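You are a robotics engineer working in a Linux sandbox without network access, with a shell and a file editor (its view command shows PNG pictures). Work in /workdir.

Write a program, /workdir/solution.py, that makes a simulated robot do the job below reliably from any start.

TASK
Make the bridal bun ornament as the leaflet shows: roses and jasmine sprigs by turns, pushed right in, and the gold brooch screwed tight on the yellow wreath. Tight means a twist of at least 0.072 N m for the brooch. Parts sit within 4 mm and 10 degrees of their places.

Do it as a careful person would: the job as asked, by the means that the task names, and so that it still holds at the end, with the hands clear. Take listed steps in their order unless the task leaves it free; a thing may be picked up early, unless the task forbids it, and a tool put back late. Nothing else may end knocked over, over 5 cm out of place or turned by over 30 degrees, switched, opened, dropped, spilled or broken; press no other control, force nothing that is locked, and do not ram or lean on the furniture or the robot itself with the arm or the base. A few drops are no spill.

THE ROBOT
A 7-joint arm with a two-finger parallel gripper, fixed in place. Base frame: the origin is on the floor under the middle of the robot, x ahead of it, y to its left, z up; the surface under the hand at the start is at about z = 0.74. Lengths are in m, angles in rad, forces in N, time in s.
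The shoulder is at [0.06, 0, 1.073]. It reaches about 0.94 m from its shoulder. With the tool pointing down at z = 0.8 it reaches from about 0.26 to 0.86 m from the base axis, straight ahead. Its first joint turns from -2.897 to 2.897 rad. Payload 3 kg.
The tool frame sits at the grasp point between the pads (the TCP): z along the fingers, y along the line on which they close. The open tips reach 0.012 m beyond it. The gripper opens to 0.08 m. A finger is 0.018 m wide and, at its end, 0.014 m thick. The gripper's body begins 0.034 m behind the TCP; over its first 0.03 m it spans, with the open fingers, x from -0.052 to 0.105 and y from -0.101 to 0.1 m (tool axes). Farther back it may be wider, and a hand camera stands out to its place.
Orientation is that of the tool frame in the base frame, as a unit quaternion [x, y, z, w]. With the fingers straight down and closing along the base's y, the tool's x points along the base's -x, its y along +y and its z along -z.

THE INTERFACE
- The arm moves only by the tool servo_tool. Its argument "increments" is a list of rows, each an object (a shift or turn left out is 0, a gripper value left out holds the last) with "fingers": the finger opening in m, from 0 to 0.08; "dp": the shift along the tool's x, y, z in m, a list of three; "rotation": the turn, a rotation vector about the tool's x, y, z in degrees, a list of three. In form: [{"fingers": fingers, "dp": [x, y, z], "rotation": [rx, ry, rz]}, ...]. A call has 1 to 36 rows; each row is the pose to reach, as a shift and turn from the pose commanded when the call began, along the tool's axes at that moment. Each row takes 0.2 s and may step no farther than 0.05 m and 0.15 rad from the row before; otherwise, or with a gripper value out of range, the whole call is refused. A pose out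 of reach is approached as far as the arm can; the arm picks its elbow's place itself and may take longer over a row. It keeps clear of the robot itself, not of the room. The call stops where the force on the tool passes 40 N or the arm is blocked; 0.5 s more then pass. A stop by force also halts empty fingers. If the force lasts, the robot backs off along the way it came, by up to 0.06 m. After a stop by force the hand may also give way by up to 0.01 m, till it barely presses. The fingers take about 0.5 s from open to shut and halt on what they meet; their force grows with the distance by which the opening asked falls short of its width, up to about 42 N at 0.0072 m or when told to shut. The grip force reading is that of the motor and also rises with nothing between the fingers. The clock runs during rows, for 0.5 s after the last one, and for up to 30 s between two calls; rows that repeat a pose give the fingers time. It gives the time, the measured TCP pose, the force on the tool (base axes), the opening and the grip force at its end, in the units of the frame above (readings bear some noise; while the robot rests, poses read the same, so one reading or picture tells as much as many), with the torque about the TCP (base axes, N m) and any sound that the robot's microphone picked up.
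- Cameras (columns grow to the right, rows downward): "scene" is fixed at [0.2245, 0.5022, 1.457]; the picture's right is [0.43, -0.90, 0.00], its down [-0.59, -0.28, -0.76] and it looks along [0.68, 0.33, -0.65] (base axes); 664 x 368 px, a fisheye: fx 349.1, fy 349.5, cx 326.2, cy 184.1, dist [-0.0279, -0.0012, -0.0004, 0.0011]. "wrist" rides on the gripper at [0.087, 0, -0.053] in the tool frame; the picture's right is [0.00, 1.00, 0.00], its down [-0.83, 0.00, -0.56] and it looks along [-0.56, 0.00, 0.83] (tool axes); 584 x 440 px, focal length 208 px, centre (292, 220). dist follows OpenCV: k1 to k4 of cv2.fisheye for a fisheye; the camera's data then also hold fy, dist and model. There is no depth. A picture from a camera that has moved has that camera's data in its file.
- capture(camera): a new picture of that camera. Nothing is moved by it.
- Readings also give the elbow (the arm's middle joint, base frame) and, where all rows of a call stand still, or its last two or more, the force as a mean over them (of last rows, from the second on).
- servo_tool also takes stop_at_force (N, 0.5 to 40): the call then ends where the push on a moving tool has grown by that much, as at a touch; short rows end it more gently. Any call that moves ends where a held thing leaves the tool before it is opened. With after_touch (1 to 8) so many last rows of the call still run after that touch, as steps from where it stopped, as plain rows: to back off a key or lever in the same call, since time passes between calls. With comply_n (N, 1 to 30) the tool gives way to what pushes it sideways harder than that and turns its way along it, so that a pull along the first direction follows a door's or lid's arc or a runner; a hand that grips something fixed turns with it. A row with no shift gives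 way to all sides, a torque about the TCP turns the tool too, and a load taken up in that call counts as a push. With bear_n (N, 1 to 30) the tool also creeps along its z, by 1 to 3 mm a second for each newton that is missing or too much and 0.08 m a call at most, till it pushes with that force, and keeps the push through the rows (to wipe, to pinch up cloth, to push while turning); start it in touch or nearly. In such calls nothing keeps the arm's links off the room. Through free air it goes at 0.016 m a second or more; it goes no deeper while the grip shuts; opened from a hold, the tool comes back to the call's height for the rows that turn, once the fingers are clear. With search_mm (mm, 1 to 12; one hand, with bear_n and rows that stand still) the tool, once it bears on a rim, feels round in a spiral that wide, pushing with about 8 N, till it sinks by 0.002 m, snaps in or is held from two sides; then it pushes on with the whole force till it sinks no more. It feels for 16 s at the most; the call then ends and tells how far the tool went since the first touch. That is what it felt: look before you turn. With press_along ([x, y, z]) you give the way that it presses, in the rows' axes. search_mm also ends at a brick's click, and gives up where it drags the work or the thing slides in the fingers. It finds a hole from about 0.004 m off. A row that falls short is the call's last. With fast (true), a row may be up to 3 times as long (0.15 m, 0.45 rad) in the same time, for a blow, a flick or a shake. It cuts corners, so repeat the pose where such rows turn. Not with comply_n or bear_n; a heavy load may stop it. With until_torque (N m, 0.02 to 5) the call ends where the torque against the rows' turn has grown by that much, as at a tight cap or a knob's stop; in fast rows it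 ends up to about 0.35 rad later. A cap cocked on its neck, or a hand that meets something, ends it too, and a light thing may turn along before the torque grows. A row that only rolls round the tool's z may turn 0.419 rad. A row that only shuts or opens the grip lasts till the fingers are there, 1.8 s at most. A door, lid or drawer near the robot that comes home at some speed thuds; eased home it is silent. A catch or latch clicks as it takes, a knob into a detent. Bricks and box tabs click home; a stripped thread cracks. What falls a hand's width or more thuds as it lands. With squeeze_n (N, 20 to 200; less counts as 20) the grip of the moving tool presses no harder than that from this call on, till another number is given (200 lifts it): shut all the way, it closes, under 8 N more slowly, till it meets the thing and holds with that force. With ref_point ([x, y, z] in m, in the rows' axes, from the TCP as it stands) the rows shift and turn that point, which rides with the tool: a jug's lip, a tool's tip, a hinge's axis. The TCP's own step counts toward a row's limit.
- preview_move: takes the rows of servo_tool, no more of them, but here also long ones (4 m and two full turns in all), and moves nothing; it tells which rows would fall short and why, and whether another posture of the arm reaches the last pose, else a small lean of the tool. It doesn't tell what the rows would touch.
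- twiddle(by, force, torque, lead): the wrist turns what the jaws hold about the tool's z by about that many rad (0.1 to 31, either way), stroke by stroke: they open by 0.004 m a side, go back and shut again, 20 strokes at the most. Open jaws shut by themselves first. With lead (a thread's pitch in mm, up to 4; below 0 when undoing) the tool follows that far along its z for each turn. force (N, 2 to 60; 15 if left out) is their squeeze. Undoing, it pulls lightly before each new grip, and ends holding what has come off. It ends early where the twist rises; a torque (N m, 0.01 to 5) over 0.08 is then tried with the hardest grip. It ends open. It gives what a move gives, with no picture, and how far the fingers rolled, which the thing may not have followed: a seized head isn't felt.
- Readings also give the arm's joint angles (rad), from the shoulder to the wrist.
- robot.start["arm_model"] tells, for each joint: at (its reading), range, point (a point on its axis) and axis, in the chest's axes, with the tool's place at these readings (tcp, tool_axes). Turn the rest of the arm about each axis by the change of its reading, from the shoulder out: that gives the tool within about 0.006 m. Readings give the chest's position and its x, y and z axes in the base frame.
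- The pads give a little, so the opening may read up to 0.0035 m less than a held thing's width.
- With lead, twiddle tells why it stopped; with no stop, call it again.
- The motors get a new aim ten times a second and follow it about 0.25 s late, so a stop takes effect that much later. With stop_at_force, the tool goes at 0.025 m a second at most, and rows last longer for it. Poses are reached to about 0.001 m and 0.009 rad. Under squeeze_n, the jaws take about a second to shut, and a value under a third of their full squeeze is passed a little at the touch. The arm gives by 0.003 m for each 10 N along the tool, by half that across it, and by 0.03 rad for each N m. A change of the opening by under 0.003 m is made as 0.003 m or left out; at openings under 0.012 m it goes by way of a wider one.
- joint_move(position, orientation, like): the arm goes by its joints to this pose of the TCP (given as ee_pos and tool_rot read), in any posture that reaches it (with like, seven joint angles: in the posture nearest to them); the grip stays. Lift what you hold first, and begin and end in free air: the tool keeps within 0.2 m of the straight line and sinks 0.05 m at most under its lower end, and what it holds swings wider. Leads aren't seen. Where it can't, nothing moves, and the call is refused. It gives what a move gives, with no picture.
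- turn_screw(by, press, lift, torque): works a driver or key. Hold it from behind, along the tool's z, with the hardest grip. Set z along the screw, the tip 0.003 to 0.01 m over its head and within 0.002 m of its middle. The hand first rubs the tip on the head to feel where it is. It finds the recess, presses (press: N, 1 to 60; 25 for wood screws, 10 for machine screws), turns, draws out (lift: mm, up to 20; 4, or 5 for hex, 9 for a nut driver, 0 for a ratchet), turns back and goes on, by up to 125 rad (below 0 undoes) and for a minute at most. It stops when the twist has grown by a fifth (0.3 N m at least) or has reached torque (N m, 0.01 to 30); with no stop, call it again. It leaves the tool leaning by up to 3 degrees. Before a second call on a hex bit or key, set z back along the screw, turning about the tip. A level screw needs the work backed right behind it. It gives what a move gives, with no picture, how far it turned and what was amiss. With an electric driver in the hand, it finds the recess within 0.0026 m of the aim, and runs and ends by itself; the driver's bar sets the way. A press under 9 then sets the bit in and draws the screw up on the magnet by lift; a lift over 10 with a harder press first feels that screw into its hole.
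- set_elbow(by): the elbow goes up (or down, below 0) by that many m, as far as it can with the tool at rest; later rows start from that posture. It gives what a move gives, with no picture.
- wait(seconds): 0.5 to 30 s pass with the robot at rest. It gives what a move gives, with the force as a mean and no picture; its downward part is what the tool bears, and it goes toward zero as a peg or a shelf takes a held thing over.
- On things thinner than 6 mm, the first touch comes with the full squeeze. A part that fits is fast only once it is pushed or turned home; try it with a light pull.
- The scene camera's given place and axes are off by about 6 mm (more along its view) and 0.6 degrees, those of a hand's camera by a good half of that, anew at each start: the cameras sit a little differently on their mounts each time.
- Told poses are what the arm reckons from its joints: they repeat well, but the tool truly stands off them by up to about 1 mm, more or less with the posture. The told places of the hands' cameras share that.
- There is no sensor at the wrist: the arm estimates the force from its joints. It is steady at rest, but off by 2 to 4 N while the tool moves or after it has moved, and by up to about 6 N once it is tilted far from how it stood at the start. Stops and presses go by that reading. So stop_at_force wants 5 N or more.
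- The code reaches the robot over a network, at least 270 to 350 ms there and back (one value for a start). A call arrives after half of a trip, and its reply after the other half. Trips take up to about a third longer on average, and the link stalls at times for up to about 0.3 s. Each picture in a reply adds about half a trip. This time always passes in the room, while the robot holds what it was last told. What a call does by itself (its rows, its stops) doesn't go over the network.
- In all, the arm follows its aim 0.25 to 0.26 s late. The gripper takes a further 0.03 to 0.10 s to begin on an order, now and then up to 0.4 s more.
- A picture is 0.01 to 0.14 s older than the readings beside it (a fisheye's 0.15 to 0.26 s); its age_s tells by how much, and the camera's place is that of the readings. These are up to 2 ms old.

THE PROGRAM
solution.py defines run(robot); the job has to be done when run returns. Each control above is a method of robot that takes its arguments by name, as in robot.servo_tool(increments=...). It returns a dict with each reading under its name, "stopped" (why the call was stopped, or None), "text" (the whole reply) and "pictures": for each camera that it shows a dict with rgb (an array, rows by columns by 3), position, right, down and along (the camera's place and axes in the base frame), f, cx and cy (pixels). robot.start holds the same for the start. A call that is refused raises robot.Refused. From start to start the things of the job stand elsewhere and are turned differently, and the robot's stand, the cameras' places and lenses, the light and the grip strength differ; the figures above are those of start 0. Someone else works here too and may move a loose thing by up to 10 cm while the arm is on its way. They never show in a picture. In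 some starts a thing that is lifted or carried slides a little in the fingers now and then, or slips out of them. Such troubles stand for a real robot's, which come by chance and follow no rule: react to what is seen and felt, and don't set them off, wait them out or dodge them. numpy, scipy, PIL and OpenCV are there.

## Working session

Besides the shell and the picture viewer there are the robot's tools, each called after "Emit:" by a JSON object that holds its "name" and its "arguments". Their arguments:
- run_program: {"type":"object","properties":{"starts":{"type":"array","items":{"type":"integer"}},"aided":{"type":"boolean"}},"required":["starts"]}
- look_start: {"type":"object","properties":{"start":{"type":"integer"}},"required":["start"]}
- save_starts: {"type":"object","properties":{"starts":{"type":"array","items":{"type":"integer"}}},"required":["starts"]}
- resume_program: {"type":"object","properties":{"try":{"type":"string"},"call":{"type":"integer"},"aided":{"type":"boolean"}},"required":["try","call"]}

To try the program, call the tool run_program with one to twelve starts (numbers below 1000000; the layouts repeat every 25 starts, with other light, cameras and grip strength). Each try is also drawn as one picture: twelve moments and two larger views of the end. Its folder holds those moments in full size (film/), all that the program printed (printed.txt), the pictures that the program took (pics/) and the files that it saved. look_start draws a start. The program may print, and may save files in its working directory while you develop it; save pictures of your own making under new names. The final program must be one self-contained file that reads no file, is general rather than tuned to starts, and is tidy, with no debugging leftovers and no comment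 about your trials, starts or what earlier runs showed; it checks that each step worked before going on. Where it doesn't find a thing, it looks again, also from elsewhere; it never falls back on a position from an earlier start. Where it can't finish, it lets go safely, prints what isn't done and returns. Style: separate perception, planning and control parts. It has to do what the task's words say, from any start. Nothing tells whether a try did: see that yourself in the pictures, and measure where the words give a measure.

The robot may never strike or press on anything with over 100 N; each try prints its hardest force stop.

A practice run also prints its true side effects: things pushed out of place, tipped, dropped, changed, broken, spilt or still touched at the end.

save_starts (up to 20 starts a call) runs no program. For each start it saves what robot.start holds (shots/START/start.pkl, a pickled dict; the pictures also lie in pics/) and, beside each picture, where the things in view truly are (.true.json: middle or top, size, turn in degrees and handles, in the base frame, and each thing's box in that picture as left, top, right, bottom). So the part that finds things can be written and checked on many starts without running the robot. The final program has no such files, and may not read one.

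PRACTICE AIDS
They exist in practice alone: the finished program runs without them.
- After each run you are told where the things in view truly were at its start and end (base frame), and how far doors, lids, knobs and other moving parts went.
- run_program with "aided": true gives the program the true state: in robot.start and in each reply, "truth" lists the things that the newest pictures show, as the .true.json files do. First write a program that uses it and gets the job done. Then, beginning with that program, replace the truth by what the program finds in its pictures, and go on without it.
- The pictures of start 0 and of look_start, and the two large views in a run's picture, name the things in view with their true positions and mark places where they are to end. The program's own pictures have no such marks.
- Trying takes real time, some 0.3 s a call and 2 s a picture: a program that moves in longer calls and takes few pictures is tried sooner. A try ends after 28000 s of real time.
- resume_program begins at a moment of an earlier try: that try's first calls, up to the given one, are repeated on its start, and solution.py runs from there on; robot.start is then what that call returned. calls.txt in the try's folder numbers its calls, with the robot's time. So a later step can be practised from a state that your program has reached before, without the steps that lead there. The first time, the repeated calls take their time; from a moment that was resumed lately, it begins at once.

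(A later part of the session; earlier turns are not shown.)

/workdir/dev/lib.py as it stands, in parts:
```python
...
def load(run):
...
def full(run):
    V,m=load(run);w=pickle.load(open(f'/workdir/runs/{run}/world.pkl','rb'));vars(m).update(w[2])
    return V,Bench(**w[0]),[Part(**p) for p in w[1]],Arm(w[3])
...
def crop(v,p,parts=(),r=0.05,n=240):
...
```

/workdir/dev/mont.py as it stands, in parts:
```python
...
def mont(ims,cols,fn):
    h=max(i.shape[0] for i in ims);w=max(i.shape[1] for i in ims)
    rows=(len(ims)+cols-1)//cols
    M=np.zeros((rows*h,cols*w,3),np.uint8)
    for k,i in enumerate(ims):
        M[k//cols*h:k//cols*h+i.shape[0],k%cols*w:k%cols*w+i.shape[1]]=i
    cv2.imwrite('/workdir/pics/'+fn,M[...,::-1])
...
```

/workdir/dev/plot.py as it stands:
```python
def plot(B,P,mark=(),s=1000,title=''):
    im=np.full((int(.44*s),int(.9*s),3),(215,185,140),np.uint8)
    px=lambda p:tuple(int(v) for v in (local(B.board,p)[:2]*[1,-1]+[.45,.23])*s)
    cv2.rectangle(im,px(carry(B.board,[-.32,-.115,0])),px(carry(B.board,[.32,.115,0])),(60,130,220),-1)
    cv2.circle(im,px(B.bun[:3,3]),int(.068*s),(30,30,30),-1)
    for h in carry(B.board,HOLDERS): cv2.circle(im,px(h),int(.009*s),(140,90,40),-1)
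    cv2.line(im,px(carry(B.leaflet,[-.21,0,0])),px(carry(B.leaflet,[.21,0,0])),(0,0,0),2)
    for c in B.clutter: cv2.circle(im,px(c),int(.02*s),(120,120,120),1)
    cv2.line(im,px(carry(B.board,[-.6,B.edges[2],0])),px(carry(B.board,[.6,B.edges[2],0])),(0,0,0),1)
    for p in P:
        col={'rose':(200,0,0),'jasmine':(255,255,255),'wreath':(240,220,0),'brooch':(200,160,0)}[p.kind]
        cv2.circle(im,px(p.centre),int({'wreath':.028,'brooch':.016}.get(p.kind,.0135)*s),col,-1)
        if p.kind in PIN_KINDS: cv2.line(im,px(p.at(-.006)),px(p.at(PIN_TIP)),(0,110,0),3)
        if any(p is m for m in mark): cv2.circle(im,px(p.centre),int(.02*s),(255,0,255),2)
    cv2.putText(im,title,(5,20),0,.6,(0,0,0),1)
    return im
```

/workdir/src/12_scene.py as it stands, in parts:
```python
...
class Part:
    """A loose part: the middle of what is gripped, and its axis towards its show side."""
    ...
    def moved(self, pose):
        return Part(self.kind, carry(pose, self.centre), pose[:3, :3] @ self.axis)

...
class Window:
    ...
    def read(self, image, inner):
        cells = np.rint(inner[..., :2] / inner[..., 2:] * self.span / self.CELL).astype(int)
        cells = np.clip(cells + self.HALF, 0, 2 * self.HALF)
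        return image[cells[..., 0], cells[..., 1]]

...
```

```bash
cd /workdir && cat src/10_view.py dev/lib.py dev/mont.py dev/t3.py
```

```text
# =============================================================================
# Perception
# =============================================================================

class Camera:
    """What is learnt of the wrist camera in a run and shared by all its views: how far it
    truly sits off its told place, and how it renders the table and the board."""

    def __init__(self):
        self.correction = np.eye(4)
        self.wood = np.array([190.0, 140.0, 80.0])
        self.blue = np.array([15.0, 105.0, 200.0])

    def learn_colours(self, view, board):
        grid = np.stack(np.meshgrid(np.linspace(-1, 1, 40), np.linspace(-1, 1, 20), [0.0]), -1)
        grid = grid.reshape(-1, 3)
        rim = grid[np.abs(grid).max(1) == 1] * [*(BOARD_HALF + 0.04), 0] - BOARD_THICK * UP
        self.wood = np.median(view.sample(carry(board, rim)), 0)
        self.blue = np.median(view.sample(carry(board, grid * [*BOARD_HALF, 0])), 0)

    def unclipped(self, rgb):
        """The picture with the red restored where brightly lit wood has run out of it."""
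        red, green, blue = np.moveaxis(rgb, -1, 0)
        wooden = (red > 242) & (np.abs(blue / (green + 1) - self.wood[2] / self.wood[1]) < 0.16)
        red = np.where(wooden, np.maximum(red, green * self.wood[0] / self.wood[1]), red)
        return np.stack([red, green, blue], -1)

    def tints(self, rgb):
        """How green, red, white, yellow and wooden each pixel is, from 0 to 1, and how like a
        stalk: green, or else a thin dark line, as a stem shows from afar."""
        level = np.median(rgb[is_blue(rgb), 2]) / self.blue[2] if is_blue(rgb).sum() > 5000 else 1.0
        rgb = self.unclipped(rgb) / np.clip(level, 0.6, 1.5)
        off_plane = np.cross(self.blue, self.wood)
        off_plane /= off_plane[1]
        unmix = np.linalg.pinv(np.array([self.wood, self.blue]))
        wood, blue = np.moveaxis(rgb @ unmix, -1, 0)
        rgb = rgb * 140.0 / self.wood[1]
        excess = rgb @ off_plane
        r, g, b = np.moveaxis(rgb, -1, 0)
        grey = np.minimum(wood, blue / 0.5)
        tints = {"green": excess / (0.2 * g + 16) * ramp(g / (r + 1), 0.85, 1.0),
                 "red": ramp((r - 1.9 * g + 25) / (r + g + 20), 0.1, 0.55) * ramp(
                     (r + 25) / (b + 5), 1.2, 1.8),
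                 "white": ramp(grey, 0.12, 0.45) * ramp(blue / (np.abs(wood) + 0.02), 0.14, 0.3),
                 "yellow": ramp(excess, 8, 25) * ramp(r / (g + 1), 0.95, 1.1),
                 "wood": ramp(wood, 0.1, 0.2) * ramp(-np.abs(blue) / (np.abs(wood) + 0.02), -0.2, -0.12)
                 * ramp(-np.abs(excess), -18, -12)}
        round_it = cv2.morphologyEx(np.float32(r + b), cv2.MORPH_CLOSE, np.ones((5, 5)))
        thin = ramp(1 - (r + b + 20) / (round_it + 20), 0.15, 0.5) * (1 - tints["white"])
        tints["stalk"] = np.maximum(tints["green"], 0.6 * thin)
        return {name: np.clip(tint, 0, 1).astype(np.float32) for name, tint in tints.items()}


def ramp(value, low, high):
    return np.clip((value - low) / (high - low), 0.0, 1.0)


class View:
    """A picture of the wrist camera with the means to measure in it."""

    def __init__(self, picture, camera, tool, opening):
        self.rgb = np.asarray(picture["rgb"], np.float32)
        axes = np.column_stack([picture["right"], picture["down"], picture["along"]])
        self.told = frame(Rotation.from_matrix(axes).as_matrix(), picture["position"])
        self.focal = float(picture["f"])
        self.middle = np.array([picture["cx"], picture["cy"]]) - 0.5
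        self.camera, self.tool, self.opening = camera, tool, opening
        self.backdrop = None

    @property
    def pose(self):
        return self.told @ self.camera.correction

    @cached_property
    def tints(self):
        return self.camera.tints(self.rgb)

    @property
    def eye(self):
        return self.pose[:3, 3]

    def project(self, points):
        inner = local(self.pose, points)
        return self.middle + self.focal * inner[..., :2] / np.maximum(inner[..., 2:], 1e-3)

    def rays(self, pixels):
        flat = (np.asarray(pixels, float) - self.middle) / self.focal
        return unit(np.concatenate([flat, np.ones_like(flat[..., :1])], -1)) @ self.pose[:3, :3].T

    def on_level(self, pixels, height):
        """Where the pixels' rays meet a level plane."""
        rays, eye = self.rays(pixels), self.eye
        return eye + rays * (height - eye[2]) / np.minimum(rays[..., 2:], -1e-3)

    def at_pixels(self, pixels, image=None):
        image = self.rgb if image is None else image
        where = [pixels[..., 1], pixels[..., 0]]
        if image.ndim == 2:
            return ndimage.map_coordinates(image, where, order=1, mode="nearest")
        return np.stack([self.at_pixels(pixels, image[..., k]) for k in range(image.shape[2])], -1)

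    def sample(self, points, image=None):
        return self.at_pixels(self.project(points), image)

    def shows(self, points):
        """Which points fall in the picture and are not behind the hand."""
        pixels = self.project(points)
        inside = np.all((pixels > 3) & (pixels < np.array(self.rgb.shape[1::-1]) - 4), axis=-1)
        eye = local(self.tool, self.eye)
        return inside & ~hand_hides(eye, local(self.tool, points), self.opening)


class PinchedView(View):
    """A view for measuring a soft part that the fingers narrow to a share of its width."""

    def __init__(self, view, share):
        vars(self).update(vars(view))
        self.share, self.opening = share, view.opening / share

    def project(self, points):
        return super().project(carry(self.tool, local(self.tool, points) * [1.0, self.share, 1.0]))


def hand_hides(eye, points, opening):
    """Which points (tool frame) the fingers or the gripper's body hide from the camera."""
    low, high = hand_boxes(opening)
    way = (points - eye)[..., None, :]
    way = np.where(np.abs(way) < 1e-9, 1e-9, way)
    first = (low[:SIGHT_BOXES] - 0.001 - eye) / way
    second = (high[:SIGHT_BOXES] + 0.001 - eye) / way
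    enter, leave = np.minimum(first, second).max(-1), np.maximum(first, second).min(-1)
    return np.any((enter < leave) & (enter < 1.0) & (leave > 0.0), axis=-1)


def is_blue(rgb):
    red, green, blue = np.moveaxis(rgb, -1, 0)
    return (blue > 1.9 * red + 8) & (blue > 1.15 * green) & (green > red)


def find_board(view):
    """The board's frame and whether all of it shows; (None, False) if none of it does."""
    mask = cv2.morphologyEx(is_blue(view.rgb).astype(np.uint8), cv2.MORPH_OPEN, np.ones((3, 3)))
    count, labels, stats, _ = cv2.connectedComponentsWithStats(mask)
    top = TABLE_Z + BOARD_THICK
    for label in sorted(range(1, count), key=lambda k: -stats[k, cv2.CC_STAT_AREA])[:3]:
        points = view.on_level(np.argwhere(labels == label)[:, ::-1], top)
        corners = cv2.boxPoints(cv2.minAreaRect(np.float32(points[:, :2] * 1000))) / 1000
        long_side, short_side = sorted(np.diff(corners[:3], axis=0), key=lambda s: -norm(s))
        size, middle = norm(np.array([long_side, short_side])), corners.mean(0)
        if len(points) < 400 or norm(middle) > 1.2 or np.any(size > 2 * BOARD_HALF + 0.2):
            continue
        yaw = np.arctan2(long_side[1], long_side[0])
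        if heading(yaw + np.pi / 2)[:2] @ middle < 0:
            yaw += np.pi
        whole = np.all(np.abs(size - 2 * BOARD_HALF) < 0.03)
        return frame(turn(yaw * UP), [*middle, top]), bool(whole)
    return None, False


def find_circle(view, centre, normal, radius, reach, contrast):
    """The middle of a round edge near `centre`, in the circle's plane, or None.
    `contrast` weighs the colours so that the inside is brighter than the outside."""
    first, second = across(normal)
    angles = np.linspace(0, 2 * np.pi, 32, endpoint=False)
    spokes = np.column_stack([np.cos(angles), np.sin(angles)])
    plane = np.array([first, second])
    if not view.shows(centre + radius * spokes @ plane).all():
        return None
    if angle_between(view.eye - centre, normal) > np.radians(60):
        return None
    step = 0.00025
    half = int((radius + reach + 0.003) / step)
    grid = np.stack(np.meshgrid(*[np.arange(-half, half + 1) * step] * 2, indexing="ij"), -1)
    patch = ndimage.gaussian_filter(view.sample(centre + grid @ plane) @ np.array(contrast), 1.2)
    slope = np.stack(np.gradient(patch), -1)
    soft = slope / np.sqrt(norm(slope)[..., None] + 0.5)
    span = int(reach / step)
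    votes = np.zeros((2 * span + 1, 2 * span + 1))
    for spoke in spokes:
        i, j = np.round(half - span + spoke * radius / step).astype(int)
        votes -= soft[i:i + 2 * span + 1, j:j + 2 * span + 1] @ spoke
    middle = (np.array(np.unravel_index(votes.argmax(), votes.shape)) - span) * step
    radii = radius + np.linspace(-0.0015, 0.0015, 31)
    design = np.column_stack([spokes, np.ones(len(spokes))])
    for _ in range(2):
        where = (middle + radii[None, :, None] * spokes[:, None]) / step + half
        fall = -sum(spokes[:, k:k + 1] * ndimage.map_coordinates(
            slope[..., k], [where[..., 0], where[..., 1]], order=1) for k in (0, 1))
        peak = np.maximum(fall - 0.6 * fall.max(1, keepdims=True), 0) + 1e-9
        edges = peak @ radii / peak.sum(1)
        good = fall.max(1) > 0.6
        for limit in (0.0008, 0.0005, 0.0005):
            if good.sum() < 20:
                return None
            fit = np.linalg.lstsq(design[good], edges[good], rcond=None)[0]
            good = (fall.max(1) > 0.6) & (np.abs(design @ fit - edges) < limit)
        middle = middle + fit[:2]
    if abs(fit[2] - radius) > 0.0008:
        return None
    return centre + middle @ plane


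def eyelets():
    """The eyelets' mouths and outward axes in the bun's frame."""
    outward = heading(np.arange(10) * np.pi / 5)
    return (outward * EYELET_RING + UP * EYELET_HEIGHT,
            outward * np.sin(EYELET_LEAN) + UP * np.cos(EYELET_LEAN))


def bun_marks(view, bun, reach, taken=()):
    """Sightings (view, point in the bun's frame, pixel) of the eyelets and the plate, as far as
    their seats are not taken."""
    circles = dict(enumerate(zip(*eyelets(), [EYELET_RIM] * 10)), wreath=(PLATE_HEIGHT * UP, UP, PLATE_RADIUS))
    marks = []
    for seat, (middle, axis, radius) in circles.items():
        if seat not in taken and norm(view.eye - bun[:3, 3]) < 0.32:
            seen = find_circle(view, carry(bun, middle), bun[:3, :3] @ axis, radius, reach, (0.7, 0.3, 0.0))
            if seen is not None:
                marks.append((view, middle, view.project(seen)))
    return marks


def holder_marks(view, board, reach):
    """Sightings (view, point in the board's frame, pixel) of the holders' bores."""
    marks = []
    for top in HOLDERS:
        if norm(carry(board, top) - view.eye) < 0.33:
            seen = find_circle(view, carry(board, top), UP, HOLDER_BORE, reach, (-0.6, -0.4, 0.0))
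            if seen is not None:
                marks.append((view, top, view.project(seen)))
    return marks


def nudged(pose, change):
    """A level frame shifted along its own axes and turned about the vertical."""
    return pose @ frame(turn(change[3] * UP), change[:3])


def mark_errors(marks, pose):
    return np.ravel([view.project(carry(pose, point)) - pixel for view, point, pixel in marks])


def refit(pose, sight, least):
    """A level frame placed anew by the marks that `sight(frame, reach)` finds; None unless
    the least number of them agree."""
    for reach in (0.01, 0.002):
        marks = sight(pose, reach)
        if len(marks) < least:
            return None
        pose = nudged(pose, least_squares(
            lambda x: np.append(mark_errors(marks, nudged(pose, x)), x / [0.02, 0.02, 0.0002, 0.1]),
            np.zeros(4), loss="cauchy", x_scale=0.001).x)
    return pose if np.median(np.abs(mark_errors(marks, pose))) < 0.8 else None


def calibrate(camera, views, board, bun):
    """Finds the camera's mounting error, and with it the frames of the board and the bun,
    from the holders and eyelets as seen from several sides. None if they don't agree."""
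    change = np.zeros(14)
    slack = np.array([0.01] * 3 + [0.015] * 3 + [0.05, 0.05, 0.002, 0.05] * 2)

    def apply(x):
        camera.correction = frame(turn(x[3:6]), x[:3])
        return nudged(board, x[6:10]), nudged(bun, x[10:])

    def errors(x):
        new_board, new_bun = apply(x)
        return np.concatenate([mark_errors(bores, new_board), mark_errors(mouths, new_bun),
                               x / slack])

    for reach, scale in ((0.012, 1.5), (0.003, 0.5)):
        new_board, new_bun = apply(change)
        bores = [mark for view in views for mark in holder_marks(view, new_board, reach)]
        mouths = [mark for view in views for mark in bun_marks(view, new_bun, reach)]
        if len(bores) < 12 or len(mouths) < 20:
            return None
        change = least_squares(errors, change, loss="cauchy", f_scale=scale, x_scale=0.001).x
    return apply(change) if np.median(np.abs(errors(change))) < 0.5 else None


import glob,pickle,sys,json,time
sys.path.insert(0,'/workdir/dev')
for _f in sorted(glob.glob('/workdir/src/*.py')): exec(compile(open(_f).read(),_f,'exec'))
from mont import *
np.set_printoptions(precision=4,suppress=True,linewidth=170)
def load(run):
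    L=pickle.load(open(f'/workdir/runs/{run}/log.pkl','rb'));m=Camera();V=[]
    for t,o in L:
        p=o['pictures']['wrist']
        if 'last' in o:
            l=o['last'];tool=frame(Rotation.from_quat(l['tool_rot']).as_matrix(),l['ee_pos']);w=l['grip_width']
        else:
            c=frame(np.column_stack([p['right'],p['down'],p['along']]),p['position'])
            tool=c@np.linalg.inv(frame(np.column_stack([[0,1,0],[-.828,0,-.561],[-.561,0,.828]]),[0.086,0.001,-0.055]));w=0.08
        v=View(p,m,tool,w);v.tag=t;v.truth=o.get('truth');V.append(v)
    return V,m
def full(run):
    V,m=load(run);w=pickle.load(open(f'/workdir/runs/{run}/world.pkl','rb'));vars(m).update(w[2])
    return V,Bench(**w[0]),[Part(**p) for p in w[1]],Arm(w[3])
OFF={'rose':-0.016,'jasmine':-0.016,'wreath':-0.0057,'brooch':-0.008}
def match(p,truth):
    c=p.at(OFF[p.kind]);t=min([t for t in truth if p.kind in t['name']],key=lambda t:norm(c-t['centre']))
    return (c-t['centre'])*1000,np.degrees(angle_between(p.axis,UP))-t['tilt'],t['tilt']
def crop(v,p,parts=(),r=0.05,n=240):
    u=v.project(p);h=r*v.focal/max(local(v.pose,p)[2],0.03);s=n/2/h
    g=np.stack(np.meshgrid((np.arange(n)-n/2)/s,(np.arange(n)-n/2)/s),-1)+u
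    im=np.uint8(v.at_pixels(g)).copy()
    for q in parts:
        if q.kind in OUTLINES:
            for t,pts,_ in outline_of(v,q):
                for w in (v.project(pts)-u)*s+n/2: cv2.circle(im,(int(round(w[0])),int(round(w[1]))),0,(255,255,0),-1)
        else: cv2.drawMarker(im,tuple(int(round(x)) for x in (v.project(q.centre)-u)*s+n/2),(0,255,0),0,8)
    return im
import cv2,numpy as np
def mont(ims,cols,fn):
    h=max(i.shape[0] for i in ims);w=max(i.shape[1] for i in ims)
    rows=(len(ims)+cols-1)//cols
    M=np.zeros((rows*h,cols*w,3),np.uint8)
    for k,i in enumerate(ims):
        M[k//cols*h:k//cols*h+i.shape[0],k%cols*w:k%cols*w+i.shape[1]]=i
    cv2.imwrite('/workdir/pics/'+fn,M[...,::-1])
def up(i,s): return cv2.resize(i,None,fx=s,fy=s,interpolation=cv2.INTER_CUBIC)
exec(open('/workdir/dev/lib.py').read());exec(open('/workdir/dev/plot.py').read())
def world(run):
    w=pickle.load(open(f'/workdir/runs/{run}/world.pkl','rb'))
    return Bench(**w[0]),[Part(**p) for p in w[1]],Arm(w[3])
def gname(g): return ('E' if abs(g.held.axis[1])>.9 else 'a')+'%.0f'%np.degrees(np.arctan2(-g.held.axis[0],-g.held.axis[2]))+('k%.0f'%np.degrees(np.arcsin(-g.held.axis[1])) if abs(g.held.axis[1])>.1 else '')+('d%.0f'%(g.held.centre[2]*1000) if g.held.centre[2]>.0095 else '')
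def one(run):
    B,P,arm=world(run);t0=time.time();s=run[9:]+' ';P0=list(P);stuck=[];fit=[]
    for kind in SEATS:
        places=resting_places(arm,obstacles_at(B,P+fit),B,kind)
        for mk in (0,1,1):
            for p in [p for p in P if p.kind==kind]:
                O=obstacles_at(B,[q for q in P if q is not p]+fit)
                pl=with_sequels(arm,O,B,square_picks(arm,O,p)+(makeshift_picks(arm,O,p) if mk and kind in PIN_KINDS else []),SEATS[kind],places)
                if pl and (mk or pl[0].cost<GOOD_COST): P.remove(p);s+='%s%.0f:%s,%.1f '%(kind[0],np.degrees(angle_between(p.axis,UP)),gname(pl[0].grip),pl[0].cost) if pl[0].cost>8.5 or (kind not in PIN_KINDS and pl[0].cost>2) else '. ' if pl[0].cost<3 else 'o '
        stuck+=[p for p in P if p.kind==kind];P=[p for p in P if p.kind!=kind];fit+=[seated_part(B,k) for k in SEATS[kind]]
    return s+''.join('STUCK'+p.kind[0]+' ' for p in stuck)+'%.0fs'%(time.time()-t0),plot(B,P0,stuck,950,run[9:]) if stuck else None
if __name__=='__main__':
    from multiprocessing import Pool
    ims=[]
    for s,im in Pool(2).imap(one,sys.argv[1:]):
        print(s,flush=True);ims+=[] if im is None else [im]
    if ims: mont(ims,2,'m1.png')
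```

Emit:
{"name": "run_program", "arguments": {"starts": [4], "aided": true}}

```text
start 4: the program ran to its end; ended at 3081 s after 1194 calls; force stops 0; side effects: juda jasmine3 broken; juda jasmine3 is still touched; picture: runs/029_start4/film.png
truly, at the start (base frame, m): rose pin middle [0.579, 0.29, 0.765], turned -174.0 degrees; jasmine sprig middle [0.523, 0.411, 0.765], turned 149.0 degrees; rose pin middle [0.359, 0.483, 0.765], turned -105.0 degrees; jasmine sprig middle [0.425, 0.694, 0.765], turned 156.0 degrees; rose pin middle [0.155, 0.803, 0.764], turned 176.0 degrees; jasmine sprig middle [0.364, 0.782, 0.757], turned 154.0 degrees; rose pin middle [0.688, 0.386, 0.765], turned -138.0 degrees; jasmine sprig middle [0.544, 0.366, 0.765], turned -118.0 degrees; rose pin middle [0.419, 0.347, 0.749], turned 2.0 degrees; jasmine sprig middle [0.441, 0.311, 0.766], turned 112.0 degrees; crown wreath middle [0.248, 0.739, 0.768], turned -45.0 degrees; brooch middle [0.634, 0.354, 0.771], turned 135.0 degrees; bun pad middle [0.45, 0.552, 0.793], turned -45.0 degrees; bun board middle [0.443, 0.544, 0.759], turned -45.0 degrees
truly, at the end (base frame, m): rose pin middle [0.429, 0.506, 0.81], turned -28.0 degrees; jasmine sprig middle [0.523, 0.411, 0.765], turned 149.0 degrees; rose pin middle [0.404, 0.555, 0.81], turned -66.0 degrees; jasmine sprig middle [0.425, 0.694, 0.765], turned 156.0 degrees; rose pin middle [0.483, 0.515, 0.81], turned -172.0 degrees; jasmine sprig middle [0.459, 0.485, 0.856], turned 126.0 degrees; rose pin middle [0.491, 0.568, 0.81], turned 143.0 degrees; jasmine sprig middle [0.544, 0.366, 0.765], turned -118.0 degrees; rose pin middle [0.443, 0.593, 0.81], turned -167.0 degrees; jasmine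 sprig middle [0.441, 0.311, 0.766], turned 112.0 degrees; crown wreath middle [0.248, 0.739, 0.768], turned -45.0 degrees; bun pad middle [0.45, 0.547, 0.793], turned -45.0 degrees; bun board middle [0.443, 0.545, 0.759], turned -45.0 degrees; bun ornament leaflet middle [0.651, 0.717, 0.873], turned -47.0 degrees
Trying again: the rose has slid in the fingers.
Trying again: the rose has slid in the fingers.
Trying again: the jasmine has slid in the fingers.
Trying again: the jasmine has slid in the fingers.
Trying again: the jasmine has slid in the fingers.
Trying again: the jasmine has slid in the fingers.
Trying again: the jasmine has slid in the fingers.
Trying again: the jasmine has slid in the fingers.
Trying again: the jasmine has slid in the fingers.
Trying again: the jasmine has slid in the fingers.
Trying again: the jasmine has slid in the fingers.
Trying again: the jasmine has slid in the fingers.
Trying again: the jasmine has slid in the fingers.
Trying again: the jasmine has slid in the fingers.
Trying again: the jasmine has slid in the fingers.
Trying again: the jasmine has slid in the fingers.
Trying again: the jasmine has slid in the fingers.
Trying again: the jasmine has slid in the fingers.
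Trying again: the jasmine has slid in the fingers.
Trying again: the jasmine has slid in the fingers.
Trying again: the jasmine has slid in the fingers.
Trying again: the jasmine has slid in the fingers.
Trying again: the jasmine has slid in the fingers.
Trying again: the jasmine has slid in the fingers.
Trying again: the jasmine has slid in the fingers.
Trying again: the jasmine has slid in the fingers.
Trying again: the jasmine has slid in the fingers.
Trying again: the jasmine has slid in the fingers.
Trying again: the jasmine has slid in the fingers.
Trying again: the jasmine has slid in the fingers.
Trying again: the jasmine has slid in the fingers.
Trying again: the jasmine has slid in the fingers.
Trying again: the jasmine has slid in the fingers.
Trying again: the jasmine has slid in the fingers.
Trying again: the jasmine has slid in the fingers.
Trying again: the jasmine has slid in the fingers.
Trying again: the jasmine has slid in the fingers.
Trying again: the jasmine has slid in the fingers.
Trying again: the jasmine has slid in the fingers.
Trying again: the jasmine has slid in the fingers.
Trying again: the jasmine has slid in the fingers.
Trying again: the jasmine has slid in the fingers.
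Trying again: the jasmine has slid in the fingers.
Trying again: the jasmine has slid in the fingers.
Trying again: the jasmine has slid in the fingers.
Trying again: the jasmine has slid in the fingers.
```

```bash
cd /workdir && grep -v '^  ' runs/029_start4/dbg.txt | head -120 | cut -c1-170; tail -1 runs/029_start4/dbg.txt
```

```text
69s v11 TAKE rose [264,-73,11] tilt 91 a70d6 c1.7 lean 21 TRUE err [0.2,1.2,-0.3] dtilt 1 (90)
 glimpse 11 hover ok 0.96 1.00 d[-0.3,0.4,0.3] a70d49>a71d50 TRUE err [-1.2,-0.4,-0.2] dtilt 1 (90)
84s v12 BRING_HOME 8 tilt 25 c1.1 lean 59 back 37
 bun 1 False
 glimpse 12 held ok 0.84 0.98 d[-0.2,-0.9,0.2] a70d6>a70d6 TRUE err [-1.4,0.1,-0.4] dtilt 1 (24)
 glimpse 13 held ok 0.83 0.97 d[0.0,0.3,0.3] a70d6>a70d7 TRUE err [-1.8,-1.3,-0.2] dtilt 1 (24)
 glimpse 14 held ok 0.82 0.95 d[0.3,0.3,-0.2] a70d6>a72d6 TRUE err [-1.5,-1.2,0.6] dtilt 0 (25)
 glimpse 15 held NONE 0.55 0.00 d[-0.1,-0.2,-0.1] a70d6>a70d6 TRUE err [-1.6,-1.8,-0.0] dtilt 0 (25)
93s v16 SETBACK the rose has slid in the fingers
103s v16 LAY_DOWN [275,-75,15] tilt 75 c0.4 lean 5 back 45
131s v18 TAKE rose [276,-77,13] tilt 73 a50d6 c0.6 lean 23 TRUE err [0.1,0.5,-0.2] dtilt 1 (72)
 glimpse 18 hover ok 0.98 0.99 d[-0.6,0.0,0.5] a50d48>a51d48 TRUE err [-0.6,0.0,-0.0] dtilt 1 (72)
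148s v19 BRING_HOME 8 tilt 25 c0.1 lean 26 back 37
 bun 1 ('[0.1,0.3,0.0]', 0.0)
 glimpse 19 held ok 0.91 1.00 d[-0.2,0.3,0.4] a50d7>a51d7 TRUE err [-0.2,-0.9,-0.5] dtilt 1 (24)
 glimpse 20 held ok 0.90 1.00 d[-0.3,-0.5,-0.0] a51d7>a51d7 TRUE err [-0.1,-0.0,0.0] dtilt 2 (23)
 glimpse 21 held ok 0.95 0.99 d[-0.0,-0.8,-0.3] a51d7>a52d7 TRUE err [0.1,0.1,-0.3] dtilt 2 (23)
 glimpse 22 held ok 0.92 0.94 d[0.0,-0.6,-0.4] a51d7>a53d7 TRUE err [-0.2,-0.4,0.2] dtilt 2 (23)
165s v23 PRESS [16,-40,73] tilt 25 c0.7 lean 25 back 24
 bun 2 ('[-0.1,0.1,0.1]', -0.1)
178s v25 SEATS 8:2.4 
199s v27 TAKE rose [-29,-110,12] tilt 92 a60d6 c1.7 lean 32 TRUE err [0.3,1.2,0.2] dtilt 2 (90)
 glimpse 27 hover ok 0.99 0.99 d[-0.5,0.4,0.3] a60d45>a60d45 TRUE err [0.1,-1.3,-0.2] dtilt 2 (90)
213s v28 BRING_HOME 6 tilt 25 c0.4 lean 37 back 37
 bun 1 ('[0.0,0.2,-0.1]', 0.3)
 glimpse 28 held ok 0.89 0.99 d[-0.5,-0.4,0.3] a60d7>a59d8 TRUE err [-0.6,-0.5,-0.3] dtilt 1 (24)
 glimpse 29 held ok 0.88 0.97 d[-0.6,-0.1,-0.4] a59d8>a59d7 TRUE err [-0.6,-0.9,0.5] dtilt 1 (24)
 glimpse 30 held ok 0.88 0.96 d[-0.7,0.1,-0.2] a59d8>a58d7 TRUE err [-0.9,-0.4,-0.4] dtilt 2 (23)
 glimpse 31 held ok 0.88 0.92 d[-0.4,0.3,-0.3] a59d8>a59d7 TRUE err [-1.2,-1.4,0.2] dtilt 2 (23)
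230s v32 PRESS [-42,-20,73] tilt 25 c0.4 lean 25 back 24
 bun 2 ('[0.1,-0.2,-0.1]', -0.3)
243s v34 SEATS 8:3.1 6:3.3 
260s v36 TAKE rose [270,63,12] tilt 91 a70d6 c2.2 lean 21 TRUE err [0.4,0.6,0.4] dtilt 1 (90)
 glimpse 36 hover ok 0.94 1.00 d[-0.3,0.4,0.3] a70d49>a72d49 TRUE err [-0.0,-0.7,-0.4] dtilt 1 (90)
274s v37 BRING_HOME 2 tilt 25 c1.6 lean 59 back 37
 bun 1 False
 glimpse 37 held ok 0.82 0.97 d[0.4,-0.6,0.0] a70d7>a71d7 TRUE err [-1.5,0.9,-0.7] dtilt 1 (24)
 glimpse 38 held ok 0.85 0.99 d[1.2,0.2,1.3] a71d7>a71d8 TRUE err [-2.6,-0.5,-2.5] dtilt 1 (24)
 glimpse 39 held ok 0.84 0.84 d[1.0,0.3,1.0] a71d7>a75d8 TRUE err [-3.2,-0.8,-0.1] dtilt -2 (27)
 glimpse 40 held NONE 0.00 0.00 d[0.0,0.0,0.0] a71d7>a71d7 TRUE err [-2.4,-0.9,-0.1] dtilt -2 (27)
283s v41 SETBACK the rose has slid in the fingers
292s v41 LAY_DOWN [275,-75,15] tilt 75 c0.4 lean 4 back 45
314s v43 TAKE rose [276,-78,13] tilt 72 a40d6 c0.6 lean 32 TRUE err [-0.3,0.5,0.2] dtilt 0 (72)
 glimpse 43 hover ok 0.98 0.97 d[-0.5,0.2,0.6] a40d45>a39d46 TRUE err [-0.3,0.3,-0.4] dtilt 0 (72)
327s v44 BRING_HOME 2 tilt 25 c0.0 lean 16 back 37
 bun 1 ('[0.5,-0.4,0.0]', -0.0)
 glimpse 44 held ok 0.95 0.97 d[-0.7,-0.4,0.5] a40d7>a41d7 TRUE err [-0.4,0.2,-0.0] dtilt 1 (24)
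 glimpse 45 held ok 0.94 0.97 d[-0.5,0.5,0.4] a41d7>a41d8 TRUE err [-1.0,0.1,-0.4] dtilt 1 (24)
 glimpse 46 held ok 0.92 0.99 d[-0.7,-0.2,0.4] a41d7>a41d8 TRUE err [-0.8,0.2,0.4] dtilt 2 (23)
 glimpse 47 held ok 0.95 0.97 d[-0.8,0.0,0.5] a41d7>a41d8 TRUE err [-0.3,0.4,0.1] dtilt 2 (23)
342s v48 PRESS [17,60,73] tilt 25 c1.5 lean 15 back 24
 bun 2 ('[-0.3,-0.1,0.1]', 0.0)
353s v50 SEATS 8:1.7 2:1.7 6:1.5 
368s v52 TAKE rose [136,-163,1] tilt 72 a70d6 c3.7 lean 2 TRUE err [-0.6,0.7,0.1] dtilt 0 (72)
 glimpse 52 hover ok 0.99 0.99 d[-0.5,-0.0,0.5] a70d51>a71d52 TRUE err [0.8,-0.4,-0.1] dtilt 0 (72)
386s v53 BRING_HOME 4 tilt 25 c2.2 lean 56 back 32
 bun 1 False
 glimpse 53 held ok 0.99 0.00 d[0.6,-0.0,1.1] a70d7>a70d8 TRUE err [-0.1,0.2,-2.3] dtilt 1 (24)
 glimpse 54 held ok 0.00 0.94 d[-0.8,-0.1,-0.4] a70d8>a70d8 TRUE err [0.3,-0.3,-1.0] dtilt 1 (24)
 glimpse 55 held ok 0.69 0.92 d[-0.8,0.5,-0.5] a70d8>a70d8 TRUE err [-0.3,-0.4,-0.1] dtilt -1 (26)
 glimpse 56 held ok 0.91 0.00 d[-0.0,0.0,-0.0] a70d8>a70d8 TRUE err [-0.3,-0.2,-0.1] dtilt -1 (26)
403s v57 PRESS [-42,41,73] tilt 25 c0.9 lean 25 back 24
 bun 2 ('[-0.2,0.4,-0.0]', 0.1)
416s v59 SEATS 8:1.8 2:2.0 4:2.4 6:2.7 
438s v61 TAKE rose [-391,-30,-1] tilt 139 a-110d9 c5.6 lean 29 TRUE err [-0.6,-0.0,-0.3] dtilt 1 (138)
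 glimpse 61 hover ok 0.99 0.92 d[-1.0,-0.6,0.6] a-110d48>a-109d49 TRUE err [0.7,0.1,-0.0] dtilt 1 (138)
452s v62 LAY_DOWN [-275,-75,15] tilt 90 c0.9 lean 20 back 45
476s v64 TAKE rose [-275,-75,12] tilt 91 a35d9 c2.2 lean 56 TRUE err [-0.8,0.4,0.1] dtilt 1 (90)
 glimpse 64 hover ok 1.00 0.98 d[-0.3,0.4,1.0] a35d34>a34d35 TRUE err [-0.4,-0.1,-0.8] dtilt 1 (90)
494s v65 BRING_HOME 0 tilt 25 c0.2 lean 14 back 37
 bun 1 ('[0.3,-0.5,0.0]', -0.2)
 glimpse 65 held ok 0.98 0.98 d[-0.8,-0.4,1.2] a35d9>a33d11 TRUE err [0.0,0.6,-1.6] dtilt 1 (24)
 glimpse 66 held ok 0.96 0.98 d[-0.4,-0.0,0.5] a33d11>a34d11 TRUE err [-1.7,-0.4,0.6] dtilt 0 (25)
 glimpse 67 held ok 0.97 0.96 d[-0.7,-0.0,0.5] a33d11>a33d11 TRUE err [-0.1,-0.6,0.2] dtilt 2 (23)
 glimpse 68 held ok 1.00 0.93 d[-0.6,0.2,0.5] a33d11>a33d11 TRUE err [-0.3,0.4,0.3] dtilt 3 (22)
509s v69 PRESS [53,10,73] tilt 25 c0.3 lean 25 back 24
 bun 2 ('[-0.4,0.1,0.1]', 0.1)
522s v71 SEATS 0:1.7 2:2.0 4:1.3 6:1.7 8:1.5 
545s v73 TAKE jasmine [-221,99,14] tilt 58 a40d4 c0.8 lean 18 TRUE err [-0.7,0.8,1.3] dtilt -1 (59)
 glimpse 73 hover ok 1.00 0.89 d[0.1,0.1,-0.3] a40d47>a38d47 TRUE err [0.7,-1.0,-1.1] dtilt -1 (59)
558s v74 BRING_HOME 9 tilt 25 c0.7 lean 46 back 37
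 bun 1 False
 glimpse 74 held ok 0.00 0.97 d[-0.4,-0.2,-0.4] a40d4>a41k-2d3 TRUE err [0.3,-0.1,-0.6] dtilt -1 (26)
 glimpse 75 held ok 0.00 0.85 d[0.1,0.1,0.1] a41k-2d3>a41k-1d3 TRUE err [0.2,-0.8,-0.8] dtilt 1 (24)
 glimpse 76 held NONE 0.00 0.01 d[-0.1,-0.3,-0.1] a41k-2d3>a41k-2d3 TRUE err [3.6,-0.8,3.6] dtilt 1 (24)
564s v77 SETBACK the jasmine has slid in the fingers
574s v77 LAY_DOWN [275,-75,23] tilt 60 c1.6 lean 19 back 45
595s v79 TAKE jasmine [273,-72,12] tilt 91 a55d6 c2.1 lean 36 TRUE err [-0.1,1.1,-0.0] dtilt 1 (90)
 glimpse 79 hover ok 1.00 0.87 d[-0.0,0.5,-0.1] a55d42>a59d42 TRUE err [-0.8,0.4,-0.6] dtilt 1 (90)
608s v80 BRING_HOME 3 tilt 25 c0.8 lean 51 back 37
 bun 1 False
 glimpse 80 held ok 0.00 0.85 d[0.6,-0.2,-1.0] a55d7>a61d6 TRUE err [-2.6,0.4,-1.9] dtilt -0 (25)
 glimpse 81 held NONE 0.00 0.52 d[-0.5,-0.3,-0.7] a61d6>a62k-1d5 TRUE err [-0.8,-0.3,-3.8] dtilt 0 (25)
613s v82 SETBACK the jasmine has slid in the fingers
621s v82 LAY_DOWN [275,-75,15] tilt 75 c0.5 lean 14 back 45
643s v84 TAKE jasmine [275,-77,14] tilt 71 a45d6 c1.0 lean 26 TRUE err [-0.4,1.0,0.3] dtilt -1 (72)
 glimpse 84 hover ok 1.00 0.91 d[-0.7,0.0,0.3] a45d47>a43d47 TRUE err [-0.7,0.5,-0.7] dtilt -1 (72)
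658s v85 BRING_HOME 9 tilt 25 c0.6 lean 46 back 37
 bun 1 False
 glimpse 85 held ok 0.00 0.96 d[-0.4,0.0,-0.2] a45d7>a45d7 TRUE err [0.4,-0.9,-0.5] dtilt -0 (25)
 glimpse 86 held ok 0.00 0.91 d[-0.2,-0.5,-0.2] a45d7>a45d6 TRUE err [-0.5,-0.6,-0.8] dtilt 1 (24)
 glimpse 87 held NONE 0.00 0.00 d[0.0,0.0,0.0] a45d7>a45d7 TRUE err [4.6,-1.7,4.2] dtilt 2 (23)
664s v88 SETBACK the jasmine has slid in the fingers
674s v88 LAY_DOWN [275,-75,15] tilt 75 c0.6 lean 30 back 45
696s v90 TAKE jasmine [279,-80,13] tilt 70 a45d6 c1.0 lean 25 TRUE err [0.1,0.8,-0.0] dtilt -2 (72)
 glimpse 90 hover ok 1.00 0.93 d[-0.6,0.2,0.3] a45d47>a43d48 TRUE err [-0.7,0.1,-0.3] dtilt -2 (72)
712s v91 BRING_HOME 9 tilt 25 c0.6 lean 46 back 37
 bun 1 False
 glimpse 91 held ok 0.00 0.96 d[0.0,-0.6,0.0] a45d7>a46d7 TRUE err [-0.8,-0.8,-0.2] dtilt 0 (25)
 glimpse 92 held ok 0.00 0.90 d[-0.0,0.7,-0.1] a46d7>a45d7 TRUE err [-0.5,-1.6,-0.4] dtilt 1 (24)
 glimpse 93 held NONE 0.00 0.00 d[0.0,0.0,0.0] a46d7>a46d7 TRUE err [4.3,-1.1,3.9] dtilt 1 (24)
717s v94 SETBACK the jasmine has slid in the fingers
728s v94 LAY_DOWN [275,-75,15] tilt 75 c0.6 lean 29 back 45
749s v96 TAKE jasmine [279,-81,14] tilt 70 a45d6 c1.0 lean 25 TRUE err [0.1,1.0,0.5] dtilt -2 (72)
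 glimpse 96 hover ok 1.00 0.91 d[-0.4,0.1,0.5] a45d47>a44d47 TRUE err [-0.7,0.0,-0.9] dtilt -2 (72)
765s v97 BRING_HOME 9 tilt 25 c0.6 lean 46 back 37
 bun 1 False
 glimpse 97 held ok 0.00 0.96 d[-0.2,-0.2,-0.4] a45d6>a45d6 TRUE err [-0.2,-1.2,-0.1] dtilt -0 (25)
 glimpse 98 held ok 0.00 0.89 d[0.3,-0.1,0.3] a45d6>a46d6 TRUE err [-0.3,-1.1,-0.6] dtilt 0 (25)
 glimpse 99 held NONE 0.00 0.00 d[0.0,0.0,0.0] a45d6>a45d6 TRUE err [5.1,-1.1,3.1] dtilt 2 (23)
3081s v333 END real 3831 cpu 551 taken 5 tight False
```

```bash
cd /workdir && awk '/^643s v84/,/^696s v90/' runs/029_start4/dbg.txt | cut -c1-200; cat > dev/v1.py <<'E'
exec(open('/workdir/dev/lib.py').read())
run=sys.argv[1];V,B,P,arm=full(run);L=pickle.load(open(f'/workdir/runs/{run}/log.pkl','rb'))
ims=[]
for k in map(int,sys.argv[2:]):
    v=V[k];h=L[k][1]['held']
    if h: p=Part(*h).moved(v.tool);ims.append(crop(v,p.at(-.015),[],r=0.05,n=360))
    else: ims.append(cv2.resize(np.uint8(v.rgb),(478,360)))
mont(ims,3,'m1.png')
E
python dev/v1.py 029_start4 85 86 87 14 15 40
```

```text
643s v84 TAKE jasmine [275,-77,14] tilt 71 a45d6 c1.0 lean 26 TRUE err [-0.4,1.0,0.3] dtilt -1 (72)
  view 84 take
 glimpse 84 hover ok 1.00 0.91 d[-0.7,0.0,0.3] a45d47>a43d47 TRUE err [-0.7,0.5,-0.7] dtilt -1 (72)
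  647.9 take w37.5/0.1 F[-1,-1,-1] err [0.2,-0.3,0.3] 0.3    
  649.1 take w20.7/1.4 F[0,-1,-2]     
  651.2 take w20.7/1.2 F[-1,-2,-3] err [-0.5,-0.3,-0.3] 0.5    
  658.2 bring_home w20.7/0.8 F[0,-4,0] err [0.0,-0.4,0.3] 0.1    
658s v85 BRING_HOME 9 tilt 25 c0.6 lean 46 back 37
  view 85 bring_home
 bun 1 False
 glimpse 85 held ok 0.00 0.96 d[-0.4,0.0,-0.2] a45d7>a45d7 TRUE err [0.4,-0.9,-0.5] dtilt -0 (25)
  661.1 bring_home w20.7/1.2 F[-2,-1,2] err [-0.1,-0.2,-0.5] 0.1    
  view 86 bring_home
 glimpse 86 held ok 0.00 0.91 d[-0.2,-0.5,-0.2] a45d7>a45d6 TRUE err [-0.5,-0.6,-0.8] dtilt 1 (24)
  664.1 bring_home w21.0/1.6 F[-1,-5,2] err [-0.0,0.4,0.1] 0.2    
  view 87 bring_home
 glimpse 87 held NONE 0.00 0.00 d[0.0,0.0,0.0] a45d7>a45d7 TRUE err [4.6,-1.7,4.2] dtilt 2 (23)
664s v88 SETBACK the jasmine has slid in the fingers
  667.0 bring_home w20.7/0.5 F[-1,-2,0] err [-0.0,-0.2,0.2] 0.5    
  674.3 lay_down w20.7/0.9 F[0,-1,-1] err [0.1,0.0,-0.1] 0.4    
674s v88 LAY_DOWN [275,-75,15] tilt 75 c0.6 lean 30 back 45
  678.2 lay_down w20.7/0.0 F[0,-1,-2] err [0.1,0.5,0.4] 0.1    
  679.3 let_go w38.6/0.0 F[0,-1,-2]     
  681.5 let_go w38.6/0.1 F[1,-1,-2] err [-0.6,-0.6,-0.2] 0.0    
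  687.2 inspect w79.5/0.0 F[-1,-1,-1] err [0.5,0.7,0.5] 0.5    
  view 88 inspect
  689.8 inspect w79.5/0.0 F[0,0,-1] err [-0.5,-0.2,-1.1] 0.3    
  view 89 inspect
  693.6 take w37.0/0.0 F[0,0,-1]     
  695.7 take w37.0/0.0 F[0,0,-2] err [-0.4,-0.3,0.1] 0.1    
696s v90 TAKE jasmine [279,-80,13] tilt 70 a45d6 c1.0 lean 25 TRUE err [0.1,0.8,-0.0] dtilt -2 (72)
```

View /workdir/pics/m1.png

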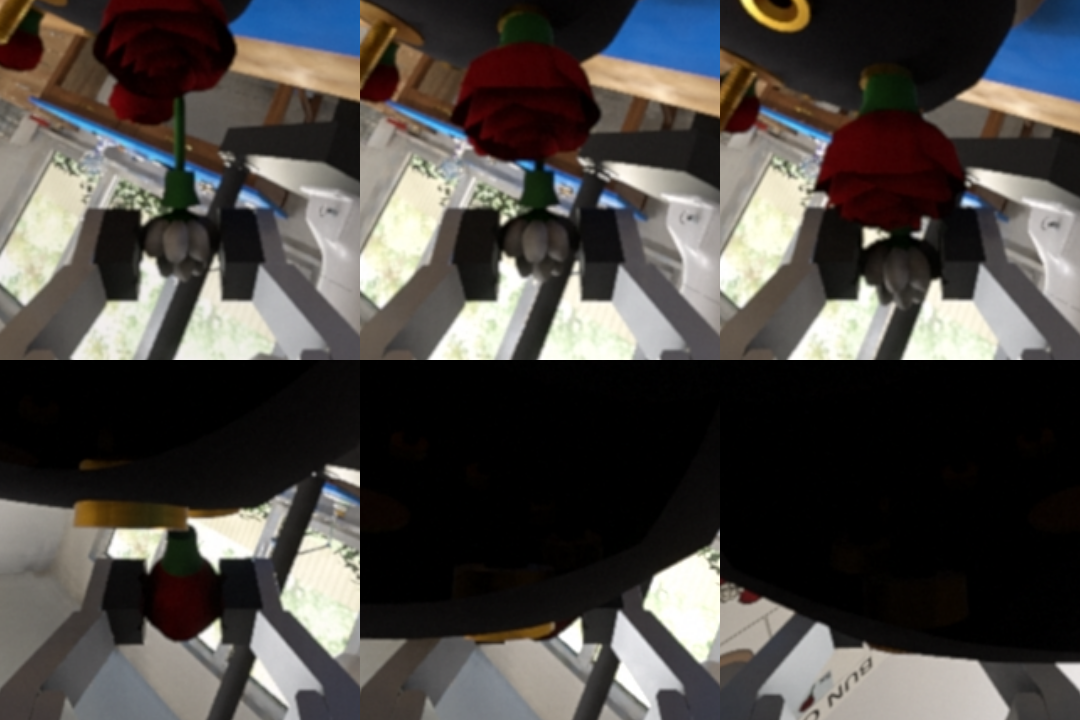

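```bash
cd /workdir && grep -v '^  ' runs/029_start4/dbg.txt | awk '/BRING_HOME/{s=$2" "$4" "$9; n=0} /held/{n++; l=$0} /SETBACK/{print s,n,l}' | sed 's/glimpse//;s/held//;s/TRUE err//' | cut -c1-130 | tail -42; python - <<'E'
import pickle
L=pickle.load(open('/workdir/runs/029_start4/log.pkl','rb'))
for k in (84,86,87):
    for t in L[k][1]['truth']:
        if 'bun pad' in t['name'] or ('jasm' in t['name'] and t['centre'][2]>.8): print(k,t)
E
```

```text
v85 9 46 3   87  NONE 0.00 0.00 d[0.0,0.0,0.0] a45d7>a45d7  [4.6,-1.7,4.2] dtilt 2 (23)
v91 9 46 3   93  NONE 0.00 0.00 d[0.0,0.0,0.0] a46d7>a46d7  [4.3,-1.1,3.9] dtilt 1 (24)
v97 9 46 3   99  NONE 0.00 0.00 d[0.0,0.0,0.0] a45d6>a45d6  [5.1,-1.1,3.1] dtilt 2 (23)
v103 9 50 3   105  NONE 0.00 0.00 d[0.0,0.0,0.0] a49d7>a49d7  [4.7,-1.8,3.4] dtilt 1 (24)
v109 9 46 3   111  NONE 0.00 0.00 d[0.0,0.0,0.0] a45d7>a45d7  [4.7,-1.6,3.6] dtilt 2 (23)
v115 9 50 3   117  NONE 0.00 0.40 d[-0.1,1.4,-0.1] a49d7>a49k5d7  [4.9,-1.4,4.6] dtilt 1 (24)
v121 9 46 3   123  NONE 0.00 0.00 d[0.0,0.0,0.0] a43d7>a43d7  [6.2,-1.4,3.8] dtilt 3 (22)
v127 9 50 3   129  NONE 0.00 0.17 d[-0.1,1.5,-0.1] a48d7>a49k5d7  [4.3,-1.5,3.7] dtilt 1 (24)
v133 9 46 3   135  NONE 0.00 0.00 d[0.0,0.0,0.0] a46d7>a46d7  [5.1,-2.2,3.8] dtilt 3 (22)
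v139 9 46 3   141  NONE 0.00 0.00 d[0.0,0.0,0.0] a45d7>a45d7  [5.9,-2.3,4.0] dtilt 2 (23)
v145 9 46 3   147  NONE 0.00 0.00 d[0.0,0.0,0.0] a43d7>a43d7  [5.3,-2.3,3.2] dtilt 3 (22)
v151 9 46 3   153  NONE 0.00 0.00 d[0.0,0.0,0.0] a45d7>a45d7  [7.0,-1.5,4.2] dtilt 4 (21)
v157 9 46 3   159  NONE 0.00 0.00 d[0.0,0.0,0.0] a44d7>a44d7  [6.9,-0.7,6.8] dtilt -1 (26)
v163 9 46 3   165  NONE 0.00 0.00 d[0.0,0.0,0.0] a45d7>a45d7  [6.8,-0.5,6.0] dtilt -0 (25)
v169 9 46 3   171  NONE 0.00 0.00 d[0.0,0.0,0.0] a44d7>a44d7  [7.1,-1.0,6.5] dtilt -1 (26)
v175 9 46 3   177  NONE 0.00 0.00 d[0.0,0.0,0.0] a45d7>a45d7  [5.4,-1.8,4.3] dtilt 2 (23)
v181 9 46 3   183  NONE 0.00 0.00 d[0.0,0.0,0.0] a45d7>a45d7  [6.1,-1.5,4.0] dtilt 3 (22)
v187 9 46 3   189  NONE 0.00 0.00 d[0.0,0.0,0.0] a46d6>a46d6  [6.2,-2.1,3.9] dtilt 4 (21)
v193 9 46 3   195  NONE 0.00 0.00 d[0.0,0.0,0.0] a45d6>a45d6  [6.9,-0.8,6.7] dtilt -0 (25)
v199 3 50 2   200  NONE 0.00 0.00 d[0.0,0.0,0.0] a62k-2d5>a62k-2d5  [0.2,-0.4,-4.0] dtilt 1 (24)
v204 9 46 3   206  NONE 0.00 0.00 d[0.0,0.0,0.0] a45d7>a45d7  [4.7,-1.6,4.3] dtilt 3 (22)
v210 9 46 3   212  NONE 0.00 0.00 d[0.0,0.0,0.0] a46d7>a46d7  [5.4,-2.5,4.1] dtilt 2 (23)
v216 9 46 3   218  NONE 0.00 0.00 d[0.0,0.0,0.0] a46d7>a46d7  [5.6,-1.7,4.3] dtilt 4 (21)
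v222 9 46 3   224  NONE 0.00 0.00 d[0.0,0.0,0.0] a44d7>a44d7  [5.8,-1.3,4.7] dtilt 3 (22)
v228 9 46 3   230  NONE 0.00 0.00 d[0.0,0.0,0.0] a45d6>a45d6  [6.8,-1.5,6.7] dtilt -1 (26)
v234 3 50 3   236  NONE 0.00 0.00 d[0.0,0.0,0.0] a56d6>a56d6  [5.0,-0.1,3.1] dtilt -1 (26)
v240 9 46 3   242  NONE 0.00 0.00 d[0.0,0.0,0.0] a45d6>a45d6  [6.6,-0.9,6.9] dtilt -0 (25)
v246 9 46 3   248  NONE 0.00 0.00 d[-0.0,0.0,-0.0] a45d7>a45d7  [5.7,-0.8,5.2] dtilt 0 (25)
v252 9 46 3   254  NONE 0.00 0.00 d[0.0,0.0,0.0] a46d7>a46d7  [5.6,-1.5,4.8] dtilt 3 (22)
v258 9 46 3   260  NONE 0.00 0.00 d[0.0,0.0,0.0] a44d8>a44d8  [5.5,-1.8,4.2] dtilt 3 (22)
v264 9 46 3   266  NONE 0.00 0.00 d[0.0,0.0,0.0] a45d8>a45d8  [5.8,-1.2,5.1] dtilt 3 (22)
v270 9 46 3   272  NONE 0.00 0.00 d[0.0,0.0,0.0] a46d6>a46d6  [5.4,-1.7,4.2] dtilt 4 (21)
v276 9 50 3   278  NONE 0.00 0.00 d[0.0,0.0,0.0] a49d7>a49d7  [7.6,-1.2,7.0] dtilt -1 (26)
v282 9 46 3   284  NONE 0.00 0.00 d[0.0,0.0,0.0] a45d7>a45d7  [6.4,-2.0,3.8] dtilt 4 (21)
v288 9 46 3   290  NONE 0.00 0.00 d[0.0,0.0,0.0] a45d6>a45d6  [6.7,-0.7,6.1] dtilt 0 (25)
v294 3 50 3   296  NONE 0.00 0.00 d[0.0,0.0,0.0] a54k-2d7>a54k-2d7  [2.4,-1.0,3.2] dtilt -3 (28)
v300 9 50 3   302  NONE 0.00 0.00 d[0.0,0.0,0.0] a48d7>a48d7  [6.3,-1.8,4.7] dtilt 3 (22)
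v306 9 46 3   308  NONE 0.00 0.00 d[0.0,0.0,0.0] a45d7>a45d7  [6.3,-1.1,4.3] dtilt 3 (22)
v312 9 46 3   314  NONE 0.00 0.00 d[0.0,0.0,0.0] a45k-2d7>a45k-2d7  [4.8,-2.0,4.9] dtilt 5 (20)
v318 9 46 3   320  NONE 0.00 0.00 d[0.0,0.0,0.0] a45k-1d6>a45k-1d6  [5.1,-1.7,3.3] dtilt 4 (21)
v324 9 46 3   326  NONE 0.00 0.00 d[0.0,0.0,0.0] a46d7>a46d7  [5.4,-1.6,3.4] dtilt 4 (21)
v330 9 46 3   332  NONE 0.00 0.00 d[0.0,0.0,0.0] a47d7>a47d7  [7.5,-1.2,6.7] dtilt 0 (25)
84 {'name': 'bun pad', 'centre': [0.45, 0.551, 0.793], 'size': [0.136, 0.136, 0.082], 'yaw': -45.0, 'tilt': 0, 'foot_top_z': [0.752, 0.834]}
86 {'name': 'jasmine sprig', 'centre': [0.458, 0.495, 0.835], 'size': [0.027, 0.027, 0.052], 'yaw': 126.0, 'tilt': 24, 'foot_top_z': [0.804, 0.866]}
86 {'name': 'bun pad', 'centre': [0.45, 0.551, 0.793], 'size': [0.136, 0.136, 0.082], 'yaw': -45.0, 'tilt': 0, 'foot_top_z': [0.752, 0.834]}
87 {'name': 'jasmine sprig', 'centre': [0.458, 0.497, 0.83], 'size': [0.027, 0.027, 0.052], 'yaw': 126.0, 'tilt': 23, 'foot_top_z': [0.799, 0.861]}
87 {'name': 'bun pad', 'centre': [0.45, 0.551, 0.793], 'size': [0.136, 0.136, 0.082], 'yaw': -45.0, 'tilt': 0, 'foot_top_z': [0.752, 0.834]}
```

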